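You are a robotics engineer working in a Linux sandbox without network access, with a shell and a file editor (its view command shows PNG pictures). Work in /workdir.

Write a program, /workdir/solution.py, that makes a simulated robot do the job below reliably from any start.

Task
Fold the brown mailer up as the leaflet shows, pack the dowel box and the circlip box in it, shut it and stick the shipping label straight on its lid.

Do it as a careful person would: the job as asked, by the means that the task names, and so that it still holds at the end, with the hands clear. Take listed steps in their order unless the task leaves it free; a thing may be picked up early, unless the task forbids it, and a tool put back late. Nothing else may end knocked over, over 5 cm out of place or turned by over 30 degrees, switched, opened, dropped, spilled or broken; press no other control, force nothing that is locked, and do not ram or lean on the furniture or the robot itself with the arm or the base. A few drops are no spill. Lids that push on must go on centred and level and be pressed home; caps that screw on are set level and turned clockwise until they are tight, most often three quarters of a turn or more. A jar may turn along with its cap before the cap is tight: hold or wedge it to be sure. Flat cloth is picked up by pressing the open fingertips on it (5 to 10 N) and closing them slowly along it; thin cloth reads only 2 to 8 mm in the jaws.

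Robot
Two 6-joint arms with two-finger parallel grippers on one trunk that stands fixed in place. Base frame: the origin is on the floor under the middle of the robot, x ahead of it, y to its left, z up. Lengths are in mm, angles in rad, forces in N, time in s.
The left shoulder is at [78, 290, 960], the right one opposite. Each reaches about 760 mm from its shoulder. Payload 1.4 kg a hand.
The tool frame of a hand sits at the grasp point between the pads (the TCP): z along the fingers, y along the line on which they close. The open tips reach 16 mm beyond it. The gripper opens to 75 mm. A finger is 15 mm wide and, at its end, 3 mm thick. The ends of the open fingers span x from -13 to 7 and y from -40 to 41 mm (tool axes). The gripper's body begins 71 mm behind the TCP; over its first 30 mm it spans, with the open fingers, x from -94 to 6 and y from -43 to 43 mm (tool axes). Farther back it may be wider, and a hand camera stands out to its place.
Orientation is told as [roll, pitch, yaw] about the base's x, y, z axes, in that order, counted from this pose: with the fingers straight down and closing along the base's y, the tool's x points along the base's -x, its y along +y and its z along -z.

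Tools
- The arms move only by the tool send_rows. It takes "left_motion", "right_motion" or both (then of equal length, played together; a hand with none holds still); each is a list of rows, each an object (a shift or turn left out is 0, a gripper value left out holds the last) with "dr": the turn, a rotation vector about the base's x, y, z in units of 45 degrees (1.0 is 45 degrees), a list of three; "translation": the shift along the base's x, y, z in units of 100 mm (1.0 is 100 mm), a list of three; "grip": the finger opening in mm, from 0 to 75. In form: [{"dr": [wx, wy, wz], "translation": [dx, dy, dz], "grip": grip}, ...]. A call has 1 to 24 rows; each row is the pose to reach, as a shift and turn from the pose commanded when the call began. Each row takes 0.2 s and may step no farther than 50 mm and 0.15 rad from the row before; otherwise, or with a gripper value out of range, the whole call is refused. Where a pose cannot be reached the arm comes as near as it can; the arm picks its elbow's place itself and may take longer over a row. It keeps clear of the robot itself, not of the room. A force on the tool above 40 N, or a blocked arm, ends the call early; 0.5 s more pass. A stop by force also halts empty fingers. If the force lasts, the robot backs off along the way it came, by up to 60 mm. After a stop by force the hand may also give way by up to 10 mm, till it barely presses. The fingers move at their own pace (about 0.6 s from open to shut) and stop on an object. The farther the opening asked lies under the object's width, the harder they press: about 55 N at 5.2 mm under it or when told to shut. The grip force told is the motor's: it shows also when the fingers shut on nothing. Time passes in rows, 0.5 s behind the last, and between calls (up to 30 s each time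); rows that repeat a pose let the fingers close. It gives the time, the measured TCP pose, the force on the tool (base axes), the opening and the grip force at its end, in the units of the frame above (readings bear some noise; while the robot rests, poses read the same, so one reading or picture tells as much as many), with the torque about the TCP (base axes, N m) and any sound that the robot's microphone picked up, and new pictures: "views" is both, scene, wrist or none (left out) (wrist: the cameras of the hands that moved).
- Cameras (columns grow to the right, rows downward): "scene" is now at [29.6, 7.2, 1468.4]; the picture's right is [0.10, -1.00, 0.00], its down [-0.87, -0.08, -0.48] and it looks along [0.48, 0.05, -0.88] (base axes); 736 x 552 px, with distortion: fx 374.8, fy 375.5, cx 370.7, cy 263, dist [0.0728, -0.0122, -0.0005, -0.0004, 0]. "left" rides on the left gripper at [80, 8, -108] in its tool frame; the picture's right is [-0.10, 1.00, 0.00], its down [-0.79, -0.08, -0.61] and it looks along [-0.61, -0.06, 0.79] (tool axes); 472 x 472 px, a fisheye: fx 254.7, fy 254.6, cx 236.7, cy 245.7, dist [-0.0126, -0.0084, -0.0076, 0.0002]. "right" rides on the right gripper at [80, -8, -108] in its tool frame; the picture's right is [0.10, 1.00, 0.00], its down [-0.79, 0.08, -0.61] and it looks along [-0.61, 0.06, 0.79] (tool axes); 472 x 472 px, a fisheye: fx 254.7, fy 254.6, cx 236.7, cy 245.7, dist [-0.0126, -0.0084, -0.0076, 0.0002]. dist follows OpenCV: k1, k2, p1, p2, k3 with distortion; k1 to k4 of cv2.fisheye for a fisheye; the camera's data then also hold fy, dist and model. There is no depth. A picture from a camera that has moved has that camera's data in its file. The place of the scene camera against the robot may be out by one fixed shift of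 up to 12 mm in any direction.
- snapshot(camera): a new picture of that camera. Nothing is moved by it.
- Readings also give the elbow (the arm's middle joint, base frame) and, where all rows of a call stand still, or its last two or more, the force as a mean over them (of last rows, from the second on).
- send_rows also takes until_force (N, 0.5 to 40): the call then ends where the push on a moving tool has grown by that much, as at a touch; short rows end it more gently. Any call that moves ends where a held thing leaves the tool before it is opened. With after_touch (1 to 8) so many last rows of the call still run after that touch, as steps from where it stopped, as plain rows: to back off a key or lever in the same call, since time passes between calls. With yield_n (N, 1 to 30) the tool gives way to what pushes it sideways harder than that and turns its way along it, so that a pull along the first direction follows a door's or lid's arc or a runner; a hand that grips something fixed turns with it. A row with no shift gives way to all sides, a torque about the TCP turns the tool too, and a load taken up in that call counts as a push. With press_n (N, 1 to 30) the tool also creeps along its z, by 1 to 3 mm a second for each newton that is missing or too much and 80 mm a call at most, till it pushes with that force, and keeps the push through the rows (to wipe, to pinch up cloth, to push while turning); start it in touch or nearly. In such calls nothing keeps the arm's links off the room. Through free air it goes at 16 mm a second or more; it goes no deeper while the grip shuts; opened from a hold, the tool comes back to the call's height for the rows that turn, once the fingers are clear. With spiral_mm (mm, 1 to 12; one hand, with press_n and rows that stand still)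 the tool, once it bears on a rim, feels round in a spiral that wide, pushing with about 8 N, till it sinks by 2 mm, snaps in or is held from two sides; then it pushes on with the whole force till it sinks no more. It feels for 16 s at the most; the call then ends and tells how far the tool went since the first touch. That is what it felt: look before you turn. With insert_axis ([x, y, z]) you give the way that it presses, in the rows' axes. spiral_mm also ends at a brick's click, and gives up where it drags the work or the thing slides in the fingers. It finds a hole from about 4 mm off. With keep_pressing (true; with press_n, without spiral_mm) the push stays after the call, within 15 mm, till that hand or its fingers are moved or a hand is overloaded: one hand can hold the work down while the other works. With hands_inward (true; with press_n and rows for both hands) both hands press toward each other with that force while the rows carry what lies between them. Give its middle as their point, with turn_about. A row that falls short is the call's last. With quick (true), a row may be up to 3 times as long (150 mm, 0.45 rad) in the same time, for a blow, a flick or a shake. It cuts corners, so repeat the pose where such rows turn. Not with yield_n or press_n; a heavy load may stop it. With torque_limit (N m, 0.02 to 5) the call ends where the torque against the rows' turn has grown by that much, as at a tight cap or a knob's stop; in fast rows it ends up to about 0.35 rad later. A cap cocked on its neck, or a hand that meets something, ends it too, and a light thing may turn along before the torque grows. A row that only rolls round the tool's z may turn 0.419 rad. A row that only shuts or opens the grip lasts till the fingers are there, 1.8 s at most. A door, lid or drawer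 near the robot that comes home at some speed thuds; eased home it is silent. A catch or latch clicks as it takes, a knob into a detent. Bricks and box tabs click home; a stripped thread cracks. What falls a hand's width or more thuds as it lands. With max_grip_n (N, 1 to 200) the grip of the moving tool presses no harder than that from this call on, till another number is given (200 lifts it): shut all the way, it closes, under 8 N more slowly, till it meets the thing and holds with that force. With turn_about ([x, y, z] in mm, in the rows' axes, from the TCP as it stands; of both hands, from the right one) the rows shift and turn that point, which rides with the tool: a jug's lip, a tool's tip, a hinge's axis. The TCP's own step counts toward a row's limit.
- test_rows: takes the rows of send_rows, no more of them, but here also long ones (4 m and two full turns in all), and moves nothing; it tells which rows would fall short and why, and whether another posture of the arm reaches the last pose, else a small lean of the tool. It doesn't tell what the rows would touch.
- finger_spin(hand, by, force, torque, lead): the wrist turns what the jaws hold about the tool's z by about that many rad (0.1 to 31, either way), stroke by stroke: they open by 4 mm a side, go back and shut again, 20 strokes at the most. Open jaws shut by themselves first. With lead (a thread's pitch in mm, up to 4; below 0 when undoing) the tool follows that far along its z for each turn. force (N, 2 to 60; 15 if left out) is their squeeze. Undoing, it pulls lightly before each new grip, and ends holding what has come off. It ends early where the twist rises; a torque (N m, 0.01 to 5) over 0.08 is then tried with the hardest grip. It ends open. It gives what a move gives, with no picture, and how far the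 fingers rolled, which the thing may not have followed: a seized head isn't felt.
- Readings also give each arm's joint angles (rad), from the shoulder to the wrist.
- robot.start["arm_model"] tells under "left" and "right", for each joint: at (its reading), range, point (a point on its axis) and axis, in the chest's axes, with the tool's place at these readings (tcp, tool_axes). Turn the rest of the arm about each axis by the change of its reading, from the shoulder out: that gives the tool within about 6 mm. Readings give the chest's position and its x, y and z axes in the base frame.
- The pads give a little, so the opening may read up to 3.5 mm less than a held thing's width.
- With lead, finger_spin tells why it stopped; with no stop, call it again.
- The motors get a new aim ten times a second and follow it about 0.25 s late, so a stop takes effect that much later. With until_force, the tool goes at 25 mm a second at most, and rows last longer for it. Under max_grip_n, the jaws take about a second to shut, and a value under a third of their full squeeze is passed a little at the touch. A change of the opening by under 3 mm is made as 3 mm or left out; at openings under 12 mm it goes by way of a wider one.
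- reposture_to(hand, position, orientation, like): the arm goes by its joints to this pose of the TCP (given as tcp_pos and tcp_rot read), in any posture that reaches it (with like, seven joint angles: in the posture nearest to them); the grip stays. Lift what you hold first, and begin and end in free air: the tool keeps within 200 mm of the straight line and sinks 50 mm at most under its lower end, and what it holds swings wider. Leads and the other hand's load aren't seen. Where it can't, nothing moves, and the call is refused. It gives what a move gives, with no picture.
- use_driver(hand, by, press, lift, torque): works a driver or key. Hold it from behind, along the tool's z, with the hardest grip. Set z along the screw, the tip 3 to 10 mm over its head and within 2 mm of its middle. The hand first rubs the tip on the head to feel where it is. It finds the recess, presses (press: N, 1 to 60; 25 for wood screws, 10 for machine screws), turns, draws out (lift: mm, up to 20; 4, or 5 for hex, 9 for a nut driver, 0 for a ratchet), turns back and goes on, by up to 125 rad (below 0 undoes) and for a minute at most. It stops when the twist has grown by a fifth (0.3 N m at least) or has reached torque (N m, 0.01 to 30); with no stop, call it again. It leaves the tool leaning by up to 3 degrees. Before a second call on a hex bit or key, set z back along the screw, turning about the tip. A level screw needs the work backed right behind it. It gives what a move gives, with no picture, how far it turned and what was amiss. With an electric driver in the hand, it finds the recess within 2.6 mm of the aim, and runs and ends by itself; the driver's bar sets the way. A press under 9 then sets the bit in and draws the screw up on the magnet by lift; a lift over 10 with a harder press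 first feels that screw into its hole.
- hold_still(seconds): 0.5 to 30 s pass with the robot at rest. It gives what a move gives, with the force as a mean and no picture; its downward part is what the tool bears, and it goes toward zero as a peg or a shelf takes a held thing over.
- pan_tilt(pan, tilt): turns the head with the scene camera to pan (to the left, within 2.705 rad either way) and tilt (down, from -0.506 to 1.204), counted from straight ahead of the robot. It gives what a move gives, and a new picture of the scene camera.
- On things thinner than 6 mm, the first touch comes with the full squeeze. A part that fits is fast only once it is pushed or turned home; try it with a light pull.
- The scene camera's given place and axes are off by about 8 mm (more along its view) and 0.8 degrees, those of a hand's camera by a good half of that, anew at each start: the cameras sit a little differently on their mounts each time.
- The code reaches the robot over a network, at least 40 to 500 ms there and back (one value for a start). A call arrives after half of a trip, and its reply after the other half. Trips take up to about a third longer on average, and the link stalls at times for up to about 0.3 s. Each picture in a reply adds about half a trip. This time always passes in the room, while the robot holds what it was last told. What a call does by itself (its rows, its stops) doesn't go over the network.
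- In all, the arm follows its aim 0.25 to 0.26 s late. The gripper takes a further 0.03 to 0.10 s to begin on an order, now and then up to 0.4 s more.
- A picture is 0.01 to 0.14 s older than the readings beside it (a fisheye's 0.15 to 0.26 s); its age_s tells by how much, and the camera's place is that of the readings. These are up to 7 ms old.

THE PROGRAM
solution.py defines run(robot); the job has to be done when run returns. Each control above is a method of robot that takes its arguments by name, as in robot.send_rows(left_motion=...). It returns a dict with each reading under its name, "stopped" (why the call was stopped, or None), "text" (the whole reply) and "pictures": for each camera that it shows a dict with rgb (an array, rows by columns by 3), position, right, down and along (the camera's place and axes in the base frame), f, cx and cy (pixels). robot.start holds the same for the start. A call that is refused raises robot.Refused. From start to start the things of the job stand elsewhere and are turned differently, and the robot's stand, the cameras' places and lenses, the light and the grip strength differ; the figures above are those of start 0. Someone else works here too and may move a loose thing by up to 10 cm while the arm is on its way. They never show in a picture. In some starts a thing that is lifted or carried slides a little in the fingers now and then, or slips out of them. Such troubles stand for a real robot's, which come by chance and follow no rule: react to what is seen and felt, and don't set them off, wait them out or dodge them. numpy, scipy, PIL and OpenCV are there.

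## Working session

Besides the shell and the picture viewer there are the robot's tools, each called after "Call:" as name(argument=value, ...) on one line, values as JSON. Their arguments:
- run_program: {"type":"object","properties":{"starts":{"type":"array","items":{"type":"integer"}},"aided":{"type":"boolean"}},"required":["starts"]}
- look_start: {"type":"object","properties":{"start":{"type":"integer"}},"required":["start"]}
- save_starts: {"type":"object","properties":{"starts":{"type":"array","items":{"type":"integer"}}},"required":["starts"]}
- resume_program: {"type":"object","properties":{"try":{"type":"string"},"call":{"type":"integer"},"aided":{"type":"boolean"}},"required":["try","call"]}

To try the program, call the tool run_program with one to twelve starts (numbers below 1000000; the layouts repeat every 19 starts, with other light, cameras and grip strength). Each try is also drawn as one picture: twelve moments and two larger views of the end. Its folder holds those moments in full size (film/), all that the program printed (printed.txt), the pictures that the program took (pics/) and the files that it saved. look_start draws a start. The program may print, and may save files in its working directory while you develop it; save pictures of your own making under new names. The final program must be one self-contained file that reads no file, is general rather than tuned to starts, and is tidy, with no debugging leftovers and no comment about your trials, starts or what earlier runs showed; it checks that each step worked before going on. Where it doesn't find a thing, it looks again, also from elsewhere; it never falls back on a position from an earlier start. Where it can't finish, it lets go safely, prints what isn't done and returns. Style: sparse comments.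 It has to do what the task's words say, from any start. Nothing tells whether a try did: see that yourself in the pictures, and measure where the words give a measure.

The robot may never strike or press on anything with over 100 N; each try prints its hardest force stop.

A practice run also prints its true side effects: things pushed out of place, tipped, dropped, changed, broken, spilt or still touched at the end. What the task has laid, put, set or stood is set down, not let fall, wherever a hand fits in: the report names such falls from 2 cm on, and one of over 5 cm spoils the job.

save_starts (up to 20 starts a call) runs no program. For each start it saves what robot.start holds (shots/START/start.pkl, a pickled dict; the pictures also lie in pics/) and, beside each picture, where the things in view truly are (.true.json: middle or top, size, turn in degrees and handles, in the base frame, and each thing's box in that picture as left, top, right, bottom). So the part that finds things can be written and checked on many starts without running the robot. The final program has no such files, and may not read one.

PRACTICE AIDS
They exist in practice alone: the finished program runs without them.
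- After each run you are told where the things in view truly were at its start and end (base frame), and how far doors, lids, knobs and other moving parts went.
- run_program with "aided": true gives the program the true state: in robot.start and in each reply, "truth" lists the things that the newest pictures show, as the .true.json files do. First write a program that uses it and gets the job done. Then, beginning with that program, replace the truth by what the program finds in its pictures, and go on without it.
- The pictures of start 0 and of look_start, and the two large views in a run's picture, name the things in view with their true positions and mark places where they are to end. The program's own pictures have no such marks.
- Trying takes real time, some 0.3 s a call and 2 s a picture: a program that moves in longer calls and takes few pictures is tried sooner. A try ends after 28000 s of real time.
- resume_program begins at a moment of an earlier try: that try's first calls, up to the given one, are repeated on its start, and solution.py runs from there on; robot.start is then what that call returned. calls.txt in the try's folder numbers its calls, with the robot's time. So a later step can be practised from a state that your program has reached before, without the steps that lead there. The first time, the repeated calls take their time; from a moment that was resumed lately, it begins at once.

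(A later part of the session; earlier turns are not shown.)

```bash
cd /workdir && sed -n '/== 7 /,$p' runs/106_start72/log.txt | cut -c1-235 | sed 's/second_side\///' | head -90
```

```text
218 == 7 the other side t=473 real=1098
220 take_front R[ 52. -52.  42.] lag[ 1. -5. -5.] f[-0. -1.  1.] g34.1 M384,-18,-82 
221 take_front/pinch R[ 52. -52.  42.] lag[ 0. -3. -6.] f[ 0. -0.  0.] g2.6 M383,-18,-82 
222 ond_side/take_front/hold_front/hold/renew_hold R[ 52. -52.  42.] lag[ 3. -4. -9.] f[ 1.  0. 13.] g2.6 M383,-18,-82 
223 take_front/hand_over/release L[-165.   86.  156.] lag[-1. -3. -2.] f[ 0. -2.  0.] g60.2 M383,-18,-82 fw=91
225   fit card [386. -25. -83.] share 0.97 err 2.6,-7.0,-1.5  [1]
227 carry R[108. -79.  42.] lag[ 2. -4. -8.] f[-1.  1.  2.] g2.6 M372,-86,-92 
228 carry R[106. -76.  42.] lag[ 3. -8. -8.] f[-0. -2.  2.] g2.6 M372,-86,-92 
229   fit card [374. -93. -93.] share 0.97 err 1.9,-7.4,-1.1  [1]
230 carry/renew_hold R[ 52. -52.  42.] lag[ 3. -4. -9.] f[-1. -1. 13.] g2.6 M371,-86,-91 
232 carry R[ 52. -50.  42.] lag[ 2. -1. -7.] f[-1.  0.  0.] g2.6 M375,-87,-92 
233 carry R[ 50. -49.  42.] lag[ 4. -2. -7.] f[ 0. -0.  0.] g2.6 M376,-87,-93 
234   fit card [377. -95. -94.] share 0.95 err 1.2,-7.6,-0.7  [1]
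235 carry/renew_hold R[ 52. -52.  42.] lag[ 3. -4. -9.] f[-2.  1. 10.] g2.6 M374,-86,-91 
237 raise_side/hook L[-222.    8.    0.] lag[-1.  0. -1.] f[1. 1. 7.] g35.8 M374,-86,-91 
238 raise_side/hook L[-214.    8.   19.] lag[-0. -3. -6.] f[-6.  1. -1.] g36.5 M371,-85,-90 low=5
239 raise_side/hook L[-214.    8.   19.] lag[-2. -4. -5.] f[-7.  1.  0.] g36.5 M371,-85,-90 low=3
240 raise_side L[-178.  -10.   30.] lag[-25.  -1. -13.] f[-9. -1.  2.] g36.6 M372,-88,-91 low=-0 lwt=11 liw=12
241 raise_side/pinch L[-172.  -10.   38.] lag[-5.  3.  1.] f[-1.  1.  3.] g1.9 M373,-91,-91 liw=43
242 raise_side L[-83. -10.  91.] lag[-21.   4.  14.] f[-6.  2.  7.] g1.9 M373,-91,-91 low=62 liw=28
243 raise_side L[-185.  -10.  128.] lag[-1. -1. -6.] f[ 1.  1. -0.] g61.9 M373,-91,-91 lwt=4 liw=21
244   fit card [374. -99. -92.] share 0.75 err 1.1,-7.6,-1.1 bw=93(91) lid=-31(-26) [1]
245 latch_side/renew_hold R[ 52. -52.  42.] lag[ 3. -4. -9.] f[-2.  0. 12.] g2.6 M370,-89,-89 
247 latch_side/roll_side L[-42. -10.  66.] lag[-22.  -3. -11.] f[-3.  0.  2.] g55.5 M369,-90,-89 lwt=7 liw=25
248 latch_side/roll_side L[-46.   2.  40.] lag[-22.  -1.  11.] f[-4. -1.  7.] g47.0 M369,-90,-89 low=67 lwt=10 liw=31
249 latch_side/roll_side L[-66.  20.  26.] lag[-44.   2.   6.] f[-4.  1.  4.] g29.4 M370,-93,-91 low=28 lwt=50 liw=46 lbe=85
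251 latch_side/seat_side L[-87.  22.   7.] lag[-51.  -2.   3.] f[-3.  1. 24.] g13.0 M370,-94,-91 low=-0 lwt=82 liw=35
253 latch_side/seat_side L[-87.  22.   7.] lag[-50.  -2.   3.] f[-5. -1. 22.] g13.0 M370,-94,-91 lwt=86
255 latch_side/seat_side L[-87.  22.   7.] lag[-50.  -1.   4.] f[-3. -2. 23.] g13.0 M370,-95,-91 
256 !! stopped in row 18 (left hand): the held thing left the tool; the commanded pose is now the measured one
258 latch_side/seat_side L[-87.  22.   7.] lag[-47.  -3.   4.] f[-4. -2. 22.] g13.1 M371,-97,-90 liw=31
260 latch_side/seat_side L[-87.  22.   7.] lag[-47.  -3.   4.] f[-4. -1. 23.] g13.4 M371,-97,-90 
262 latch_side/seat_side L[-87.  22.   7.] lag[-45.  -2.   5.] f[-4. -1. 22.] g11.5 M371,-100,-90 lwt=91 liw=25
264 latch_side/seat_side L[-87.  22.   7.] lag[-45.  -2.   5.] f[-5. -2. 23.] g11.7 M371,-100,-91 
266 latch_side/seat_side L[-87.  22.   7.] lag[-44.  -2.   5.] f[-3. -1. 22.] g11.5 M371,-100,-90 
268 latch_side/seat_side L[-87.  22.   7.] lag[-44.  -2.   4.] f[-4. -0. 23.] g11.7 M371,-100,-91 
270 latch_side/seat_side L[-87.  22.   7.] lag[-41.  -3.   5.] f[-3. -2. 23.] g13.6 M372,-102,-91 
272 latch_side/seat_side L[-87.  22.   7.] lag[-41.  -2.   5.] f[-3. -3. 22.] g13.8 M372,-102,-91 
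274 latch_side/seat_side L[-87.  22.   7.] lag[-41.  -3.   4.] f[-3. -1. 22.] g13.6 M372,-102,-91 
276 latch_side/seat_side L[-87.  22.   7.] lag[-41.  -2.   4.] f[-3. -0. 23.] g13.8 M372,-102,-91 
278 latch_side/seat_side L[-87.  22.   7.] lag[-41.  -3.   4.] f[-4. -1. 23.] g13.4 M372,-103,-91 
279 latch_side/seat_side L[-85.   0.  95.] lag[ 1. -3. -6.] f[-0.  0. -1.] g26.1 M372,-103,-91 low=35 lwt=66
281   fit card [ 373. -111.  -92.] share 0.77 err 1.2,-8.0,-0.9 bw=92(88) lid=-34(-26) [1]
281   fit card [ 373. -111.  -92.] share 0.97 err 1.2,-7.5,-0.8 low=17(35) lwt=64(54) liw=12(22) lbe=87(85) lfe=90(90) bw=91(88) lid=-32(-26) [1]
282 latch_side/renew_hold R[ 52. -52.  42.] lag[ 8. -4. -9.] f[-2. -0.  9.] g2.6 M368,-105,-88 lwt=54 liw=22 bw=88
283   fit card [ 370. -114.  -89.] share 0.81 err 2.0,-9.1,-1.5 bw=90(88) lid=-31(-26) [1]
283   fit card [ 370. -114.  -89.] share 0.95 err 2.0,-8.8,-1.4 low=17(35) lwt=55(54) liw=20(22) lbe=85(85) lfe=90(90) bw=90(88) lid=-29(-26) [1]
285 latch_side/roll_side L[-42. -10.  66.] lag[-30.  -2. -15.] f[-6. -1.  3.] g56.3 M369,-110,-89 lwt=95
286 !! stopped in row 3 (left hand): the held thing left the tool; the commanded pose is now the measured one
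287 latch_side/roll_side L[-46.   2.  40.] lag[-26. -12.  -2.] f[-6. -3.  6.] g47.7 M370,-111,-89 low=29 lwt=98 liw=26
288 latch_side/roll_side L[-66.  20.  26.] lag[10.  5.  9.] f[1. 1. 1.] g28.6 M372,-113,-90 lfe=94 low=10 lwt=113 liw=39 lbe=94
290 latch_side/seat_side L[-87.  22.   7.] lag[11. -4. -3.] f[ 1.  1. 14.] g12.6 M372,-113,-90 lfe=103 low=0 lwt=136 liw=46 lbe=103
292 latch_side/seat_side L[-87.  22.   7.] lag[ 9. -6. -4.] f[ 1. -2. 13.] g12.6 M371,-111,-89 
294 latch_side/seat_side L[-87.  22.   7.] lag[10. -4. -3.] f[ 1.  0. 14.] g12.8 M371,-111,-89 
296 latch_side/seat_side L[-87.  22.   7.] lag[11. -6. -4.] f[ 0.  1. 16.] g12.6 M370,-110,-89 low=6 lwt=130 liw=52
298 latch_side/seat_side L[-87.  22.   7.] lag[13. -9. -6.] f[-0.  1. 13.] g12.6 M370,-110,-89 low=8
301 latch_side/seat_side L[-87.  22.   7.] lag[16. -4. -4.] f[ 2.  0. 14.] g12.2 M374,-112,-90 lfe=98 low=0 lwt=112 liw=43
303 latch_side/seat_side L[-87.  22.   7.] lag[17. -6. -4.] f[ 2.  1. 15.] g12.2 M374,-112,-90 
305 latch_side/seat_side L[-87.  22.   7.] lag[15. -6. -3.] f[ 1.  0. 14.] g12.2 M373,-111,-90 
307 latch_side/seat_side L[-87.  22.   7.] lag[16. -7. -4.] f[ 1.  1. 14.] g12.2 M373,-111,-90 
310 latch_side/seat_side L[-87.  22.   7.] lag[16. -4. -3.] f[ 2.  1. 13.] g12.3 M374,-112,-90 
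312 latch_side/seat_side L[-87.  22.   7.] lag[18. -6. -4.] f[ 1.  3. 11.] g12.3 M374,-112,-90 
314 latch_side/seat_side L[-87.  22.   7.] lag[15. -5. -3.] f[ 2.  2. 15.] g12.3 M374,-112,-90 
316 latch_side/seat_side L[-87.  22.   7.] lag[16. -6. -4.] f[ 2.  1. 15.] g12.3 M374,-112,-90 
319 latch_side/seat_side L[-87.  22.   7.] lag[16. -5. -3.] f[ 2.  0. 12.] g12.2 M374,-112,-90 
320 latch_side/seat_side L[-85.  -0.  95.] lag[ 8. -3. -3.] f[-1.  0. -0.] g26.2 M373,-112,-89 lfe=90 low=9 liw=29 lbe=89
322   fit card [ 375. -120.  -91.] share 0.77 err 1.7,-8.4,-1.6 bw=96(91) lid=-35(-26) [1]
322   fit card [ 375. -119.  -91.] share 0.95 err 1.8,-7.4,-1.6 low=5(9) lwt=89(111) liw=-1(29) lbe=84(89) lfe=90(90) bw=94(91) lid=-32(-26) [1]
323 latch_side/renew_hold R[ 52. -52.  42.] lag[ 7. -5. -9.] f[-2. -1.  7.] g2.6 M370,-113,-87 z743 t1 lwt=80
324   fit card [ 372. -124.  -89.] share 0.80 err 2.3,-10.9,-1.7 bw=95(91) lid=-34(-26) [1]
324   fit card [ 372. -122.  -89.] share 0.90 err 2.3,-8.8,-1.7 low=6(9) lwt=81(80) liw=5(29) lbe=80(89) lfe=90(90) bw=92(91) lid=-28(-26) [1]
326 latch_side/roll_side L[-42. -10.  66.] lag[ -5.  -5. -10.] f[-2. -1.  2.] g55.2 M371,-115,-87 lfe=96 low=18 lwt=107 liw=33 lbe=96
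327 latch_side/roll_side L[-46.   2.  40.] lag[ 4. -3.  2.] f[-2. -0.  0.] g47.4 M371,-115,-88 low=14 lwt=112 liw=36
328 latch_side/roll_side L[-66.  20.  26.] lag[10.  0.  3.] f[1. 1. 1.] g29.4 M371,-116,-88 lfe=90 lwt=80 liw=29
330 latch_side/seat_side L[-87.  22.   7.] lag[ -1. -10.  -5.] f[-3. -2. 18.] g12.6 M371,-116,-88 lfe=87 low=10 lbe=85
332 latch_side/seat_side L[-87.  22.   7.] lag[  0. -10.  -4.] f[-3. -1. 18.] g12.6 M371,-116,-88 
334 latch_side/seat_side L[-87.  22.   7.] lag[  1. -10.  -5.] f[-2. -0. 16.] g12.6 M372,-116,-88 
336 latch_side/seat_side L[-87.  22.   7.] lag[ -5. -12.  -4.] f[-3. -2. 19.] g12.8 M372,-116,-88 lbe=80
338 latch_side/seat_side L[-87.  22.   7.] lag[-1. -9. -5.] f[-1.  1. 17.] g12.6 M372,-116,-88 
341 latch_side/seat_side L[-87.  22.   7.] lag[ -0. -10.  -4.] f[-2. -0. 16.] g12.5 M374,-119,-89 lfe=84 lwt=78
343 latch_side/seat_side L[-87.  22.   7.] lag[ 2. -7. -5.] f[-1.  0. 17.] g12.5 M374,-119,-89 
345 latch_side/seat_side L[-87.  22.   7.] lag[ -1. -10.  -4.] f[-3. -1. 18.] g12.5 M374,-119,-89 lbe=77
347 latch_side/seat_side L[-87.  22.   7.] lag[ 1. -8. -5.] f[-1.  1. 16.] g12.5 M374,-120,-89 low=7
350 latch_side/seat_side L[-87.  22.   7.] lag[  1. -10.  -5.] f[-2.  0. 17.] g12.5 M375,-120,-89 
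352 latch_side/seat_side L[-87.  22.   7.] lag[ 3. -8. -5.] f[-2. -0. 16.] g12.5 M375,-120,-89 lbe=80
354 latch_side/seat_side L[-87.  22.   7.] lag[-1. -9. -4.] f[-3. -1. 18.] g12.5 M375,-120,-89 lfe=80 lbe=78
356 latch_side/seat_side L[-87.  22.   7.] lag[ 2. -7. -5.] f[-3. -1. 18.] g12.5 M375,-120,-89 
359 latch_side/seat_side L[-87.  22.   7.] lag[ 1. -9. -4.] f[-2. -0. 17.] g12.5 M376,-121,-89 
360 latch_side/seat_side L[-85.   0.  95.] lag[10. -2. -2.] f[ 0. -1. -0.] g26.2 M376,-121,-89 lfe=86 lbe=86
362   fit card [ 377. -130.  -90.] share 0.78 err 0.8,-9.0,-1.4 bw=96(90) lid=-38(-26) [1]
```

```bash
cd /workdir; wc -l src/*.py; ls runs | tail -15
```

```text
   171 src/a_geometry.py
   133 src/b_arm.py
    63 src/c_mailer.py
   263 src/d_vision.py
    77 src/e_sight.py
   187 src/f_motion.py
   344 src/g_paths.py
   259 src/h_plan.py
   676 src/i_job.py
  2173 total
103_start55
104_start0
105_start55
106_start57
106_start58
106_start59
106_start60
106_start61
106_start64
106_start66
106_start68
106_start70
106_start72
106_start74
106_start75
```

```bash
cd /workdir; cat src/i_job.py
```

```text
# ---------------------------------------------------------------- the job

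ONE_LAYER, TWO_LAYERS = (1.0, 3.9), (3.3, 8.0)
SHUT, *AJAR = ({'lid': lid, 'tuck': tuck} for lid, tuck in ((90, 88), (72, 90), (60, 75), (60, 10)))
HEAD_TILT = 1.08


def expect(condition, trouble):
    if not condition:
        raise Unfinished(trouble)


class Job:
    """The steps of the job. `first` is the hand that begins the folding."""

    def __init__(self, robot):
        self.body = Body(robot)
        self.sight = Sight(list(self.body.arms.values()))
        self.mailer = self.room = self.label = self.first = self.label_grasp = None
        self.boxes, self.pinches, self.exits = {}, {}, {}

    # ---- moving in the mailer's frame

    def placed(self, side, ways):
        return [way.placed(self.mailer.frame, side) for way in ways]

    def move(self, side, ways, wait=0):
        self.body.move({side: self.placed(side, ways)}, wait)

    def travel(self, side, way, height=110):
        self.body.travel({side: way.placed(self.mailer.frame, side)}, TABLE + height)

    def lag(self, side, way):
        return self.body.lag(side, *self.placed(side, [way])) @ self.mailer.frame[:3, :3] * (side, 1, 1)

    def rest(self, side):
        self.travel(side, REST)

    def pinch(self, side, ways, layers=ONE_LAYER):
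        self.move(side, ways, wait=3)
        return layers[0] < self.body.gap(side) < layers[1]

    def press(self, side, way, height=100):
        self.travel(side, way.but(12 * UP, force=TCP), height)
        self.body.holds[side] = self.body.press(side, way.placed(self.mailer.frame, side))
        self.exits[side] = [way.but(force=TCP, pace=20), way.but(28 * UP, force=TCP, pace=20)]

    def hold(self, side, way, leave):
        """The hand, which has pinched the card, takes over the holding."""
        self.pinches[side], self.exits[side] = way, leave
        self.renew_hold(side)

    def renew_hold(self, side):
        self.body.holds[side], = self.placed(side, [self.pinches[side]])
        self.body.move({side: [self.body.holds[side]]}, wait=1)

    def release(self, side):
        if self.body.holds.pop(side, None):
            self.move(side, self.exits.pop(side))

    def hold_front(self, side, angle):
        self.hold(side, by_front_wall(angle).but(force=-13 * UP, pace=8), leave_front(angle))

    def take_front(self, side, angle):
        for _ in range(3):
            way = by_front_wall(angle)
            self.travel(side, way.but(45 * UP, grip=34))
            self.move(side, [way])
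            if self.pinch(side, [way.but(grip=0)]):
                self.hold_front(side, angle)
                return self.hand_over(side)
            self.move(side, [way.but(grip=34), way.but(45 * UP)])
            self.rest(side)
            self.look()
        raise Unfinished('the front wall could not be gripped')

    def take_lid(self, side, lean, force):
        for _ in range(3):
            far, near = reach_for_lid(self.mailer.folds['back'], self.mailer.folds['lid'])
            self.travel(side, far)
            self.move(side, [near])
            if self.pinch(side, [near.but(grip=30), near.but(grip=0)]):
                way = LID_GRIP.hold(lean, force)
                if -side in self.body.holds:
                    self.move(side, [way.but(force=(0, -6, -4))], wait=2)
                for push in (0, 2, 4):
                    self.hold(side, way.but(force=way.force - (0, push, 0)), LID_GRIP.leave(lean))
                    if self.lag(side, way)[1] < 5:
                        break
                self.fold({'back': 91, 'lid': lean - 1})
                return self.hand_over(side)
            self.move(side, [near, far])
            self.look({'back': 10, 'lid': 15})
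        raise Unfinished('the lid could not be gripped')

    def hand_over(self, side):
        if -side in self.body.holds:
            self.release(-side)
            self.rest(-side)
        self.look()

    def carry(self, stage, angle):
        """The hand on the front wall slides the mailer to a place that suits the stage."""
        side, = self.body.holds
        goal = self.room.best_place(stage)
        way = by_front_wall(angle).but(force=-1.5 * UP, pace=12)
        for _ in range(2):
            if self.room.suits(self.mailer.place, goal, stage):
                return
            self.rest(-side)
            places = np.linspace(self.mailer.place, self.mailer.place + offset(self.mailer.place, goal), 6)
            path = pushing([way.placed(planar(place), side) for place in places], 1.5)
            self.body.move({side: path}, wait=1)
            self.body.holds[side] = path[-1].but(self.body.lag(side, path[-1]) * (-1, -1, 0))
            self.body.move({side: [self.body.holds[side]]}, wait=1)
            self.mailer = Mailer(goal, self.mailer.folds)
            self.look(reach=20)
            self.renew_hold(side)

    # ---- looking

    def view(self, side=None):
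        arm = self.body.arms.get(side)
        return self.sight.view(self.body.call('snapshot', camera=arm.name if arm else 'scene'), arm)

    def fold(self, folds):
        self.mailer = self.mailer.changed(folds)

    def look(self, doubts=(), reach=10, choices=()):
        """Brings the mailer's place up to date, and the folds that are in doubt or may be any of the choices."""
        view = self.view()
        mailer = self.mailer.changed(choices[0] if choices else ())
        mailer, share = fit_shape([view], mailer, doubts, reach)
        if choices:
            mailer = max((mailer.changed(folds) for folds in choices), key=lambda shape: likeness(view, shape))
            mailer, share = fit_shape([view], mailer, {**dict.fromkeys(choices[0], 6), **dict(doubts)}, 6)
        if share < 0.5:
            mailer, _ = search(view, mailer, range(-30, 31, 3), 130)
            mailer, share = fit_shape([view], mailer, doubts, reach)
        expect(share > 0.3, 'the mailer is not seen as it should be')
        self.mailer = mailer
        return view

    def park(self, sides=SIDES, height=200):
        self.body.travel({side: PARKED.placed(FACING, side) for side in sides}, TABLE + height)

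    def find(self, name, finder, view):
        """What the finder sees in the view, or else with the hands away and the head turned."""
        found = finder(view)
        if found is None:
            self.park()
            for pan in (0, -0.35, 0.35):
                self.body.call('pan_tilt', pan=pan, tilt=HEAD_TILT)
                found = finder(self.view())
                if found:
                    break
            self.body.call('pan_tilt', pan=0, tilt=HEAD_TILT)
        expect(found, f'the {name} was not found')
        return found

    def find_box(self, name, view):
        return self.find(name, lambda seen: find_box(seen, *BOXES[name][:2]), view)

    def find_label(self, view):
        start = self.label or Block((500, 0, 0), LABEL_SIZE, shift(0, 0, FEEDER_TOP), 'paper')
        return self.find('label', lambda seen: find_label(seen, start, 110 if self.label else 540), view)

    def calibrate(self, looks, views=()):
        views = list(views)
        for way in looks:
            self.body.travel({side: way.placed(FACING, side) for side in SIDES}, TABLE + 100)
            self.body.dwell(0.5)
            views += [self.view(side) for side in SIDES]
        self.mailer = self.sight.learn(views, self.mailer)

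    def survey(self):
        self.park()
        self.body.call('pan_tilt', pan=0, tilt=HEAD_TILT)
        view = self.view()
        self.mailer = self.find('mailer', find_blank, view)
        self.calibrate(LOOKS, [view])
        expect(min(map(self.sight.count, self.body.arms.values())) >= 2, 'the hands\' cameras did not see the mailer')
        self.label = self.find_label(view)
        self.room = Room(self.body.arms, find_table(view, self.mailer.place), self.find('leaflet', find_leaflet, view),
                         self.label)
        self.boxes = {name: self.find_box(name, view) for name in BOXES}
        self.label_grasp = self.room.label_grasp(self.label)

        def cost(side):
            stages = (front_stage(side), back_stage(side), side_stage(-side, True))
            turn = offset(self.mailer.place, stages[0].usual)[2]
            return sum(self.room.cost(self.room.best_place(stage), stage) for stage in stages) + abs(turn) / 45

        self.first = min(SIDES, key=cost)

    # ---- the boxes

    def others(self, name, mailers=()):
        """What stands in the way of a hand at that box, with the open mailer in those frames."""
        return ([box for other, box in self.boxes.items() if other != name]
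                + [Block((0, y, 0), size, T) for T in mailers for y, size in STANDING_SIZES])

    def pick_box(self, name, box, grasp):
        """Tells whether the box came up in the hand."""
        body = self.body
        body.travel({RIGHT: grasp.but((-12, 0, 75), grip=75, pace=30).placed(box.frame)})
        body.dwell(0.5)
        view = self.view(RIGHT)
        seen, value = search(view, box, range(-10, 11, 5), 20, 2)
        seen, share = fit_shape([view], seen, reach=6)
        if value < 0.5 or share < 0.35:
            return False
        way = grasp.but(grip=box.size[1] + 22).placed(seen.frame)
        body.move({RIGHT: [way.but(22 * UP, pace=25), way]}, wait=1)
        body.move({RIGHT: [way.but(-body.lag(RIGHT, way) * 0.7, grip=0)]}, wait=4)
        if self.holds_box(name):
            body.move({RIGHT: [way.but(40 * UP, grip=None, pace=15)]})
        if not self.holds_box(name):
            body.move({RIGHT: [way.but(20 * UP, grip=75), way.but(75 * UP, grip=75, pace=25)]})
        return self.holds_box(name)

    def holds_box(self, name):
        return abs(self.body.gap(RIGHT) + 1 - BOXES[name][0][1]) < 4

    def put_box(self, name, grasp, T, height, opening):
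        """Sets the held box down in that frame, from that height."""
        body, (size, colour, _) = self.body, BOXES[name]
        above = grasp.placed(T).but(height * UP, pace=25)
        body.travel({RIGHT: above}, above.point[2])
        for _ in range(3):
            body.move({RIGHT: [above]}, wait=1)
            if not self.holds_box(name):
                return None
            held = Block((0, 0, 0), size, body.pose(RIGHT) @ inverse(grasp.pose), colour)
            held, share = fit_shape([self.view(RIGHT)], held, reach=10)
            way = grasp.placed(T @ shift(-held.place[0] * (share > 0.4), 0, 0))
            way = way.but(-body.lag(RIGHT, above) * (0.7, 0.7, 0))
            body.move({RIGHT: [way.but(height * UP), way.but(12 * UP, pace=14), way.but(force=-2 * UP, pace=4)]}, wait=1)
            if body.lag(RIGHT, way)[2] < 24:
                body.move({RIGHT: [way.but(grip=size[1] + opening)]}, wait=2)
                return body.move({RIGHT: [way.but(20 * UP), way.but(height * UP, pace=20)]})
        raise Unfinished(f'the {name} could not be set down')

    def stage_box(self, name, swept, mailer):
        """Tells whether the box could be laid clear of those points, to be gripped beside the mailer in that frame."""
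        body, room = self.body, self.room
        for _ in range(6):
            box = self.boxes[name] = self.find_box(name, self.view())
            later = self.others(name, [mailer])
            if box.distance(swept).min() > 22 and room.best_grasp(box, later)[0] < 8:
                return True
            now = self.others(name, [self.mailer.frame] if self.mailer.folds['back'] > 45 else [])
            cost, box, grasp = room.best_grasp(box, now, (PACKING_PITCH, -5, 12))
            if cost > 10 and room.is_far(box):
                above, *ways = room.pull(box)
                crowding = room.parking(box, box_grasp(box.size), later, swept)[0]
                if crowding > 20 or room.reach_cost(ways, now) > room.reach_cost(ways, []) + 6:
                    return False
                body.travel({RIGHT: above})
                body.move({RIGHT: ways})
            else:
                crowding, spot = room.parking(box, grasp, later + now[len(self.boxes) - 1:], swept)
                if cost > 25 or crowding > 45 or abs(offset(spot.place, box.place)).max() < 10:
                    return False
                if self.pick_box(name, box, grasp):
                    self.put_box(name, grasp, spot.frame, 40, 20)
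            self.park([RIGHT], 110)
        self.boxes[name] = self.find_box(name, self.view())
        return False

    def clear_table(self):
        """Moves the boxes that lie where the mailer or a hand will pass, or else plans around them."""
        room, first = self.room, self.first
        stages = [front_stage(first), back_stage(first), ear_stage(), side_stage(-first, True),
                  side_stage(first, False), self.label_grasp[-1]]
        places = [room.best_place(stage) for stage in stages]
        dragged = room.route(self.mailer.place, places[0])
        swept = room.swept(stages + [Stage([])] * len(dragged), places + dragged)
        self.park()
        names = sorted(BOXES, key=lambda name: self.boxes[name].place[0])
        left = [name for name in names if not self.stage_box(name, swept, planar(places[-1]))]
        if left:
            room.avoid([self.boxes[name] for name in left])

    # ---- folding

    def drag_blank(self):
        stage = front_stage(self.first)
        goal = self.room.best_place(stage)
        aside = {side: Way((235, 330, 130), hand(50, -20), grip=0, pace=45).placed(FACING, side) for side in SIDES}
        self.body.travel(aside)
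        self.look(reach=14)
        for _ in range(12):
            before = self.mailer.place
            if self.room.suits(before, goal, stage):
                break
            end = self.room.route(before, goal)[0]
            paths = self.room.drag_stroke(before, end)
            self.body.travel({side: path[0].but(12 * UP, force=TCP, pace=30) for side, path in paths.items()},
                             TABLE + 50)
            self.body.move({side: [path[0].but(-2 * UP, force=TCP, pace=5), path[0].but(force=-6 * UP, pace=8), *path,
                                   path[-1].but(force=-UP), path[-1].but(25 * UP, force=TCP)]
                            for side, path in paths.items()})
            self.body.travel(aside, TABLE + 60)
            self.mailer = Mailer(end)
            self.look(reach=20)
            near = (abs(offset(self.mailer.place, goal)) < (20, 20, 7)).all()
            if near and (abs(offset(before, self.mailer.place)) < (3, 3, 1)).all():
                break
        else:
            raise Unfinished('the mailer could not be brought within reach')
        self.calibrate(LOOKS[1:3], [self.view()])

    def hook(self, side, hook):
        """Tells whether the pad got under the flap's edge."""
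        self.travel(side, hook.above, 95)
        self.move(side, hook.land)
        self.move(side, hook.pick)
        if self.lag(side, hook.pick[-1]) @ hook.out > -14:
            self.move(side, hook.walk)
            if self.lag(side, hook.walk[-1]) @ hook.out > -14:
< truncated lines 322-342 >
...      raise Unfinished('the front wall could not be lifted')
        self.release(-side)
        self.move(-side, CLEAR_OF_BACK)
        self.move(side, LOWER_FLOOR, wait=1)
        self.fold({'front': 89, 'back': 42})
        self.look({'back': 8})
        self.press(-side, PRESS_FLOOR, 120)
        self.move(side, FRONT_OVER, wait=2)
        self.body.dwell(6)
        self.move(side, FRONT_BACK)
        self.fold({'front': 89, ('front ear', RIGHT): -42, ('front ear', LEFT): -42})
        self.look({'back': 5})
        if self.pinch(side, REGRIP_FRONT):
            self.hold_front(side, 88)
            self.hand_over(side)
        else:
            self.move(side, leave_front(88))
            self.take_front(side, 88)

    def raise_back(self):
        side = -self.first
        self.carry(back_stage(self.first), 88)
        raised = {'back': 82, 'lid': -30, **{('back ear', end): -13 for end in SIDES}}
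        for _ in range(3):
            far, near, *pinch = reach_for_wing(self.mailer.folds['back'], self.mailer.folds['lid'])
            self.travel(side, far, 120)
            self.move(side, [near], wait=1)
            if self.pinch(side, pinch):
                self.move(side, BACK_OVER, wait=1)
                self.body.dwell(6)
                self.move(side, BACK_BACK)
            else:
                self.move(side, [near, far])
            self.rest(side)
            self.look({'back': 8, 'lid': 8}, choices=[raised, {**dict.fromkeys(raised, 0), 'back': 42}])
            if self.mailer.folds['back'] > 68:
                return
        raise Unfinished('the back wall could not be raised')

    def fold_ear(self, side, ear):
        end = EARS[ear]
        for _ in range(3):
            near, push, leave = ear_paths(end, self.mailer.folds['back' if end > 0 else 'front'])
            self.travel(side, near[0])
            self.move(side, near[1:] + push, wait=1)
            self.body.dwell(3)
            self.move(side, leave)
            self.rest(side)
            self.look({'back': 8, 'lid': 6}, choices=[{(ear, side): angle} for angle in range(90, -50, -15)])
            if self.mailer.folds[ear, side] > 65:
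                return
        raise Unfinished(f'a {ear} could not be folded in')

    def fold_ears(self):
        self.carry(ear_stage(), 88)
        for side in (-self.first, self.first):
            if side in self.body.holds:
                self.take_front(-side, 88)
            for ear in EARS:
                self.fold_ear(side, ear)

    def raise_side(self, side):
        for _ in range(4):
            if self.hook(side, SIDE_HOOK):
                self.move(side, CURL, wait=1)
                if self.pinch(side, [PINCH_SIDE]):
                    self.move(side, RAISE_SIDE, wait=1)
                    self.move(side, LEAVE_SIDE + BEHIND_SIDE[:1])
                    self.fold(side_folds(side, 44, 8, 5))
                    self.look({'back': 5, 'lid': 5})
                    return
            self.rest(side)
            self.look()
        raise Unfinished('a side wall could not be lifted')

    def roll_side(self, side):
        """Tells whether the inner wall went down inside. One that has sprung out again is bent already."""
        bent = self.mailer.folds['inner', side] > 30
        self.move(side, BEHIND_SIDE + (ROLL_AGAIN if bent else ROLL_OVER), wait=1)
        for path in (ROLL_DOWN[:2], ROLL_DOWN[2:]):
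            self.move(side, [way.but(force=-3 * bent * OUT) for way in path], wait=1)
            if self.lag(side, path[-1])[2] > 13:
                self.move(side, [ROLL_OVER[-1].but(35 * UP, force=TCP, pace=20)])
                return False
        return True

    def seat_side(self, side):
        """Tells whether the tabs clicked."""
        clicks, held = self.body.clicks, np.sign(self.pinches[-side].point[1])
        squeeze, jammed = SQUEEZE_SIDE + seating(), False
        again = [rocking(8 * held), seating(3 * held), rocking(8 * held), squeeze]
        for path in [SWING_SIDE + seating(), seating(), *again * 3]:
            with suppress(Stopped):
                self.move(side, squeeze if jammed else path)
            high = self.lag(side, path[-1])[2]
            if self.body.clicks > clicks or high > 30 or self.body.gap(side) > 18:
                break
            jammed = high > 10 and not jammed
        self.move(side, OFF_SIDE)
        return self.body.clicks > clicks

    def latch_side(self, side):
        locked = {**side_folds(side), **ear_folds(90, [side])}
        states = [locked] + [side_folds(side, 50, top, inner) for top, inner in ((10, 10), (35, 40), (48, 65))]
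        for tried in range(4):
            self.renew_hold(-side)
            if tried:
                self.look({'back': 5, 'lid': 5}, choices=states)
            stands = self.mailer.folds['outer', side] > 75
            self.travel(side, OFF_SIDE[-1] if stands else BEHIND_SIDE[0], 95)
            if stands:
                self.move(side, OFF_SIDE[2:3])
            clicked = (stands or self.roll_side(side)) and self.seat_side(side)
            self.rest(side)
            self.fold({'back': 91, 'lid': -27})
            self.look({'back': 5, 'lid': 5}, choices=states)
            if clicked and self.mailer.folds['outer', side] > 75:
                return self.fold({**locked, 'front': 89, 'back': 91, 'lid': -27})
        raise Unfinished('an inner wall did not lock')

    def first_side(self):
        side = -self.first
        self.carry(side_stage(side, True), 88)
        self.take_lid(-side, -25, 12)
        self.raise_side(side)
        self.latch_side(side)

    def second_side(self):
        side = self.first
        self.take_front(-side, 93)
        self.carry(side_stage(side, False), 93)
        self.raise_side(side)
        self.latch_side(side)

    def slide(self, stage):
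        side = -self.first
        if side not in self.body.holds:
            self.take_front(side, 93)
        self.carry(stage, 93)
        self.release(side)
        self.park()
        self.look({'lid': 8})

    def fetch_box(self, name):
        """Brings the box to where it can be gripped; if the mailer hinders that, it is slid aside meanwhile."""
        T = self.mailer.frame
        if not self.stage_box(name, apply(T, FLOOR_CORNERS), T):
            self.slide(aside_stage(-self.first))
            for other in sorted(self.boxes, key=lambda other: self.boxes[other].place[1]):
                self.stage_box(other, apply(T, FLOOR_CORNERS), T)
            self.slide(self.label_grasp[-1])

    def pack_box(self, name):
        _, colour, place = BOXES[name]
        for _ in range(5):
            self.fetch_box(name)
            cost, box, grasp = self.room.best_grasp(self.boxes[name], self.others(name, [self.mailer.frame]))
            if cost < 30 and self.pick_box(name, box, grasp):
                self.look({'lid': 8})
                T = self.mailer.frame
                if apply(inverse(T), box.frame[:3, 3])[0] > 160:
                    beside = grasp.placed(T @ planar((220, 5, place[2]), 40))
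                    self.body.travel({RIGHT: beside}, beside.point[2])
                self.put_box(name, grasp, T @ planar(place, CARD), 86, 7)
            self.park([RIGHT], 110)
            view = self.look({'lid': 8})
            if colour_inside(view, self.mailer, colour) > 250:
                return self.boxes.pop(name)
        raise Unfinished(f'the {name} is not in the mailer')

    def pack(self):
        self.room.avoid([])
        self.slide(self.label_grasp[-1])
        while self.boxes:
            self.pack_box(min(self.boxes, key=lambda name: self.room.best_grasp(
                self.boxes[name], self.others(name, [self.mailer.frame]))[0]))

    # ---- the lid

    def fold_wing(self, side):
        grip, (near, sweep) = WING_GRIPS[side], WINGS[side]
        for _ in range(3):
            self.travel(side, near[0], 130)
            self.move(side, near[1:])
            self.move(side, sweep)
            if self.pinch(side, [grip.way(0, grip=0, pace=6)], TWO_LAYERS):
                self.hold(side, grip.hold(0, 18 if grip.flip > 0 else 12), grip.leave(0))
                self.fold({('wing', side): 172})
                return
            self.move(side, grip.leave(0))
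            self.look()
        raise Unfinished('a wing of the lid could not be folded')

    def fold_wings(self):
        self.take_lid(LEFT, 0, 18)
        self.fold_wing(RIGHT)
        self.release(LEFT)
        self.move(LEFT, [Way((200, 20, 190), hand(yaw, 0)) for yaw in (60, 0, -40)])
        self.look()
        self.fold_wing(LEFT)
        self.release(RIGHT)
        self.fold({('wing', RIGHT): 104})
        self.look()

    def fold_tuck(self):
        self.move(RIGHT, REACH_TUCK[:-1])
        for effort in (1.15, 1.45, 1.75):
            self.move(RIGHT, REACH_TUCK[-1:])
            for path in ([way.but(force=effort * way.force) for way in SWEEP_TUCK[:4]], SWEEP_TUCK[4:]):
                self.body.move({RIGHT: self.placed(RIGHT, path)}, wait=1, share=0.55)
                if self.lag(RIGHT, path[-1])[1] > 13:
                    self.move(RIGHT, [path[-1].but((0, 40, 0), grip=68, force=TCP, pace=20)])
                    break
            else:
                return
        raise Unfinished('the tuck flap could not be folded')

    def shut_lid(self):
        body = self.body
        self.fold_tuck()
        turning = [WING_GRIPS[LEFT].hold(lean, 10) for lean in HALF_SHUT]
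        body.move({RIGHT: self.placed(RIGHT, STEER_HALF), LEFT: self.placed(LEFT, turning)}, wait=1)
        del body.holds[LEFT]
        self.move(LEFT, LEAVE_HALF)
        self.move(LEFT, [Way((190, 40, 150), hand(yaw, 0, roll), grip=0) for yaw, roll in ((-60, 25), (0, 20), (50, 5))]
                  + REACH_BACK)
        self.fold({'lid': 41, 'tuck': 114, ('wing', LEFT): 103})
        self.look()
        stop = BACKSTOP.but(force=(0, -3, 0))
        body.move({RIGHT: self.placed(RIGHT, STEER_DOWN + TUCK_IN),
                   LEFT: self.placed(LEFT, [stop] * len(STEER_DOWN) + [BACKSTOP] * len(TUCK_IN))}, wait=1)
        body.move({RIGHT: self.placed(RIGHT, OFF_LID),
                   LEFT: self.placed(LEFT, [BACKSTOP.but((20, 20, 10), pace=25), BACKSTOP.but((190, 11, 68), pace=25)])})
        self.fold({'lid': 84, 'tuck': 96})
        self.press(RIGHT, PRESS_LID, 90)
        self.release(RIGHT)
        self.rest(RIGHT)
        self.fold(SHUT)
        self.look()
        view = self.view(RIGHT)
        seen = fit_shape([view], self.mailer, reach=6)[0]
        expect(max((SHUT, *AJAR), key=lambda folds: likeness(view, seen.changed(folds))) is SHUT, 'the lid is not shut')

    # ---- the label

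    def take_label(self):
        body, (heading, slope, *_) = self.body, self.label_grasp
        self.park([LEFT])
        self.label = self.find_label(self.view())
        ways = [way.placed(self.label.frame) for way in taking_label(heading, slope)]
        body.travel({LEFT: ways[0]}, TABLE + 165)
        body.move({LEFT: ways[1:3]}, wait=1)
        body.move({LEFT: ways[3:4]}, wait=3)
        body.move({LEFT: ways[4:]}, wait=1)

    def label_on_lid(self):
        """The label's place in the mailer's frame, if it lies on the lid."""
        views = [self.view(), self.view(RIGHT)]
        label = Block((*LABEL_SPOT[:2], 0), LABEL_SIZE, self.mailer.frame @ shift(0, 0, HEIGHT), 'paper')
        starts = [label] + [search(view, label, range(-30, 31, 5), 30, 2)[0] for view in views]
        label, share = max((fit_shape(views, start, reach=8) for start in starts), key=lambda fit: fit[1])
        return label.place if share > 0.4 and max(likeness(view, label) for view in views) > 120 else None

    def lay_label(self):
        """Lays the held label straight on the lid; gives the frame of the hand's path, if the label is there."""
        heading, _, slope, _ = self.label_grasp
        self.look()
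        self.travel(RIGHT, WATCH)
        T = self.mailer.frame
        lay = laying_label(heading, slope)
        self.body.travel({LEFT: lay[0].placed(T)}, TABLE + 160)
        for last in (False, False, True):
            self.body.move({LEFT: [way.placed(T) for way in lay]}, wait=1)
            place = self.label_on_lid()
            if place is not None and (last or (abs(place - LAID) < (12, 8, 5)).all()):
                return T
            self.body.move({LEFT: [way.placed(T) for way in lay[::-1]]})
            if place is None:
                return None
            T = T @ planar(LAID, 0) @ inverse(planar(place, 0))

    def stick_label(self):
        body, (heading, _, slope, _) = self.body, self.label_grasp
        for _ in range(3):
            self.take_label()
            T = self.lay_label()
            if T is not None:
                break
        else:
            raise Unfinished('the label did not come along')
        self.press(RIGHT, dab(0, 25))
        opened, *away = (way.placed(T) for way in leaving_label(heading, slope))
        body.move({LEFT: [opened]}, wait=3, share=0)
        body.move({LEFT: away}, share=0)
        self.release(RIGHT)
        self.travel(RIGHT, WATCH)
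        self.park([LEFT], 150)
        for x, y in ((0, 0), (-18, -28), (18, -28), (18, 28), (-18, 28)):
            self.press(RIGHT, dab(x, y), 75)
            self.release(RIGHT)
        self.travel(RIGHT, WATCH)
        self.look()
        place = self.label_on_lid()
        self.park()
        expect(place is not None and abs(place[2]) < 10, 'the label is not straight on the lid')

    def let_go(self):
        """Opens the hands where they are and lifts them away."""
        body = self.body
        body.holds.clear()
        for side in SIDES:
            here = Way(apply(body.pose(side), TIP), body.pose(side)[:3, :3], grip=min(body.gap(side) + 25, 75), pace=15)
            body.move({side: [here]}, wait=2)
            body.move({side: [here.but(body.pose(side)[:3, 2] * -40), here.but(body.pose(side)[:3, 2] * -40 + 60 * UP)]})

    def steps(self):
        return [('finding the things', self.survey), ('making room', self.clear_table),
                ('bringing the mailer within reach', self.drag_blank), ('the front wall', self.raise_front),
                ('the back wall', self.raise_back), ('the ears', self.fold_ears), ('one side', self.first_side),
                ('the other side', self.second_side), ('packing', self.pack), ('the wings', self.fold_wings),
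                ('shutting the lid', self.shut_lid), ('the label', self.stick_label)]


def run(robot):
    job = Job(robot)
    steps = job.steps()
    for done, (_, step) in enumerate(steps):
        try:
            step()
        except (Unfinished, robot.Refused) as trouble:
            print(f'Stopped because {trouble}. Not done: ' + ', '.join(name for name, _ in steps[done:]) + '.')
            with suppress(Unfinished, robot.Refused):
                job.let_go()
            return
    print('The mailer is folded, packed, shut and labelled.')
```

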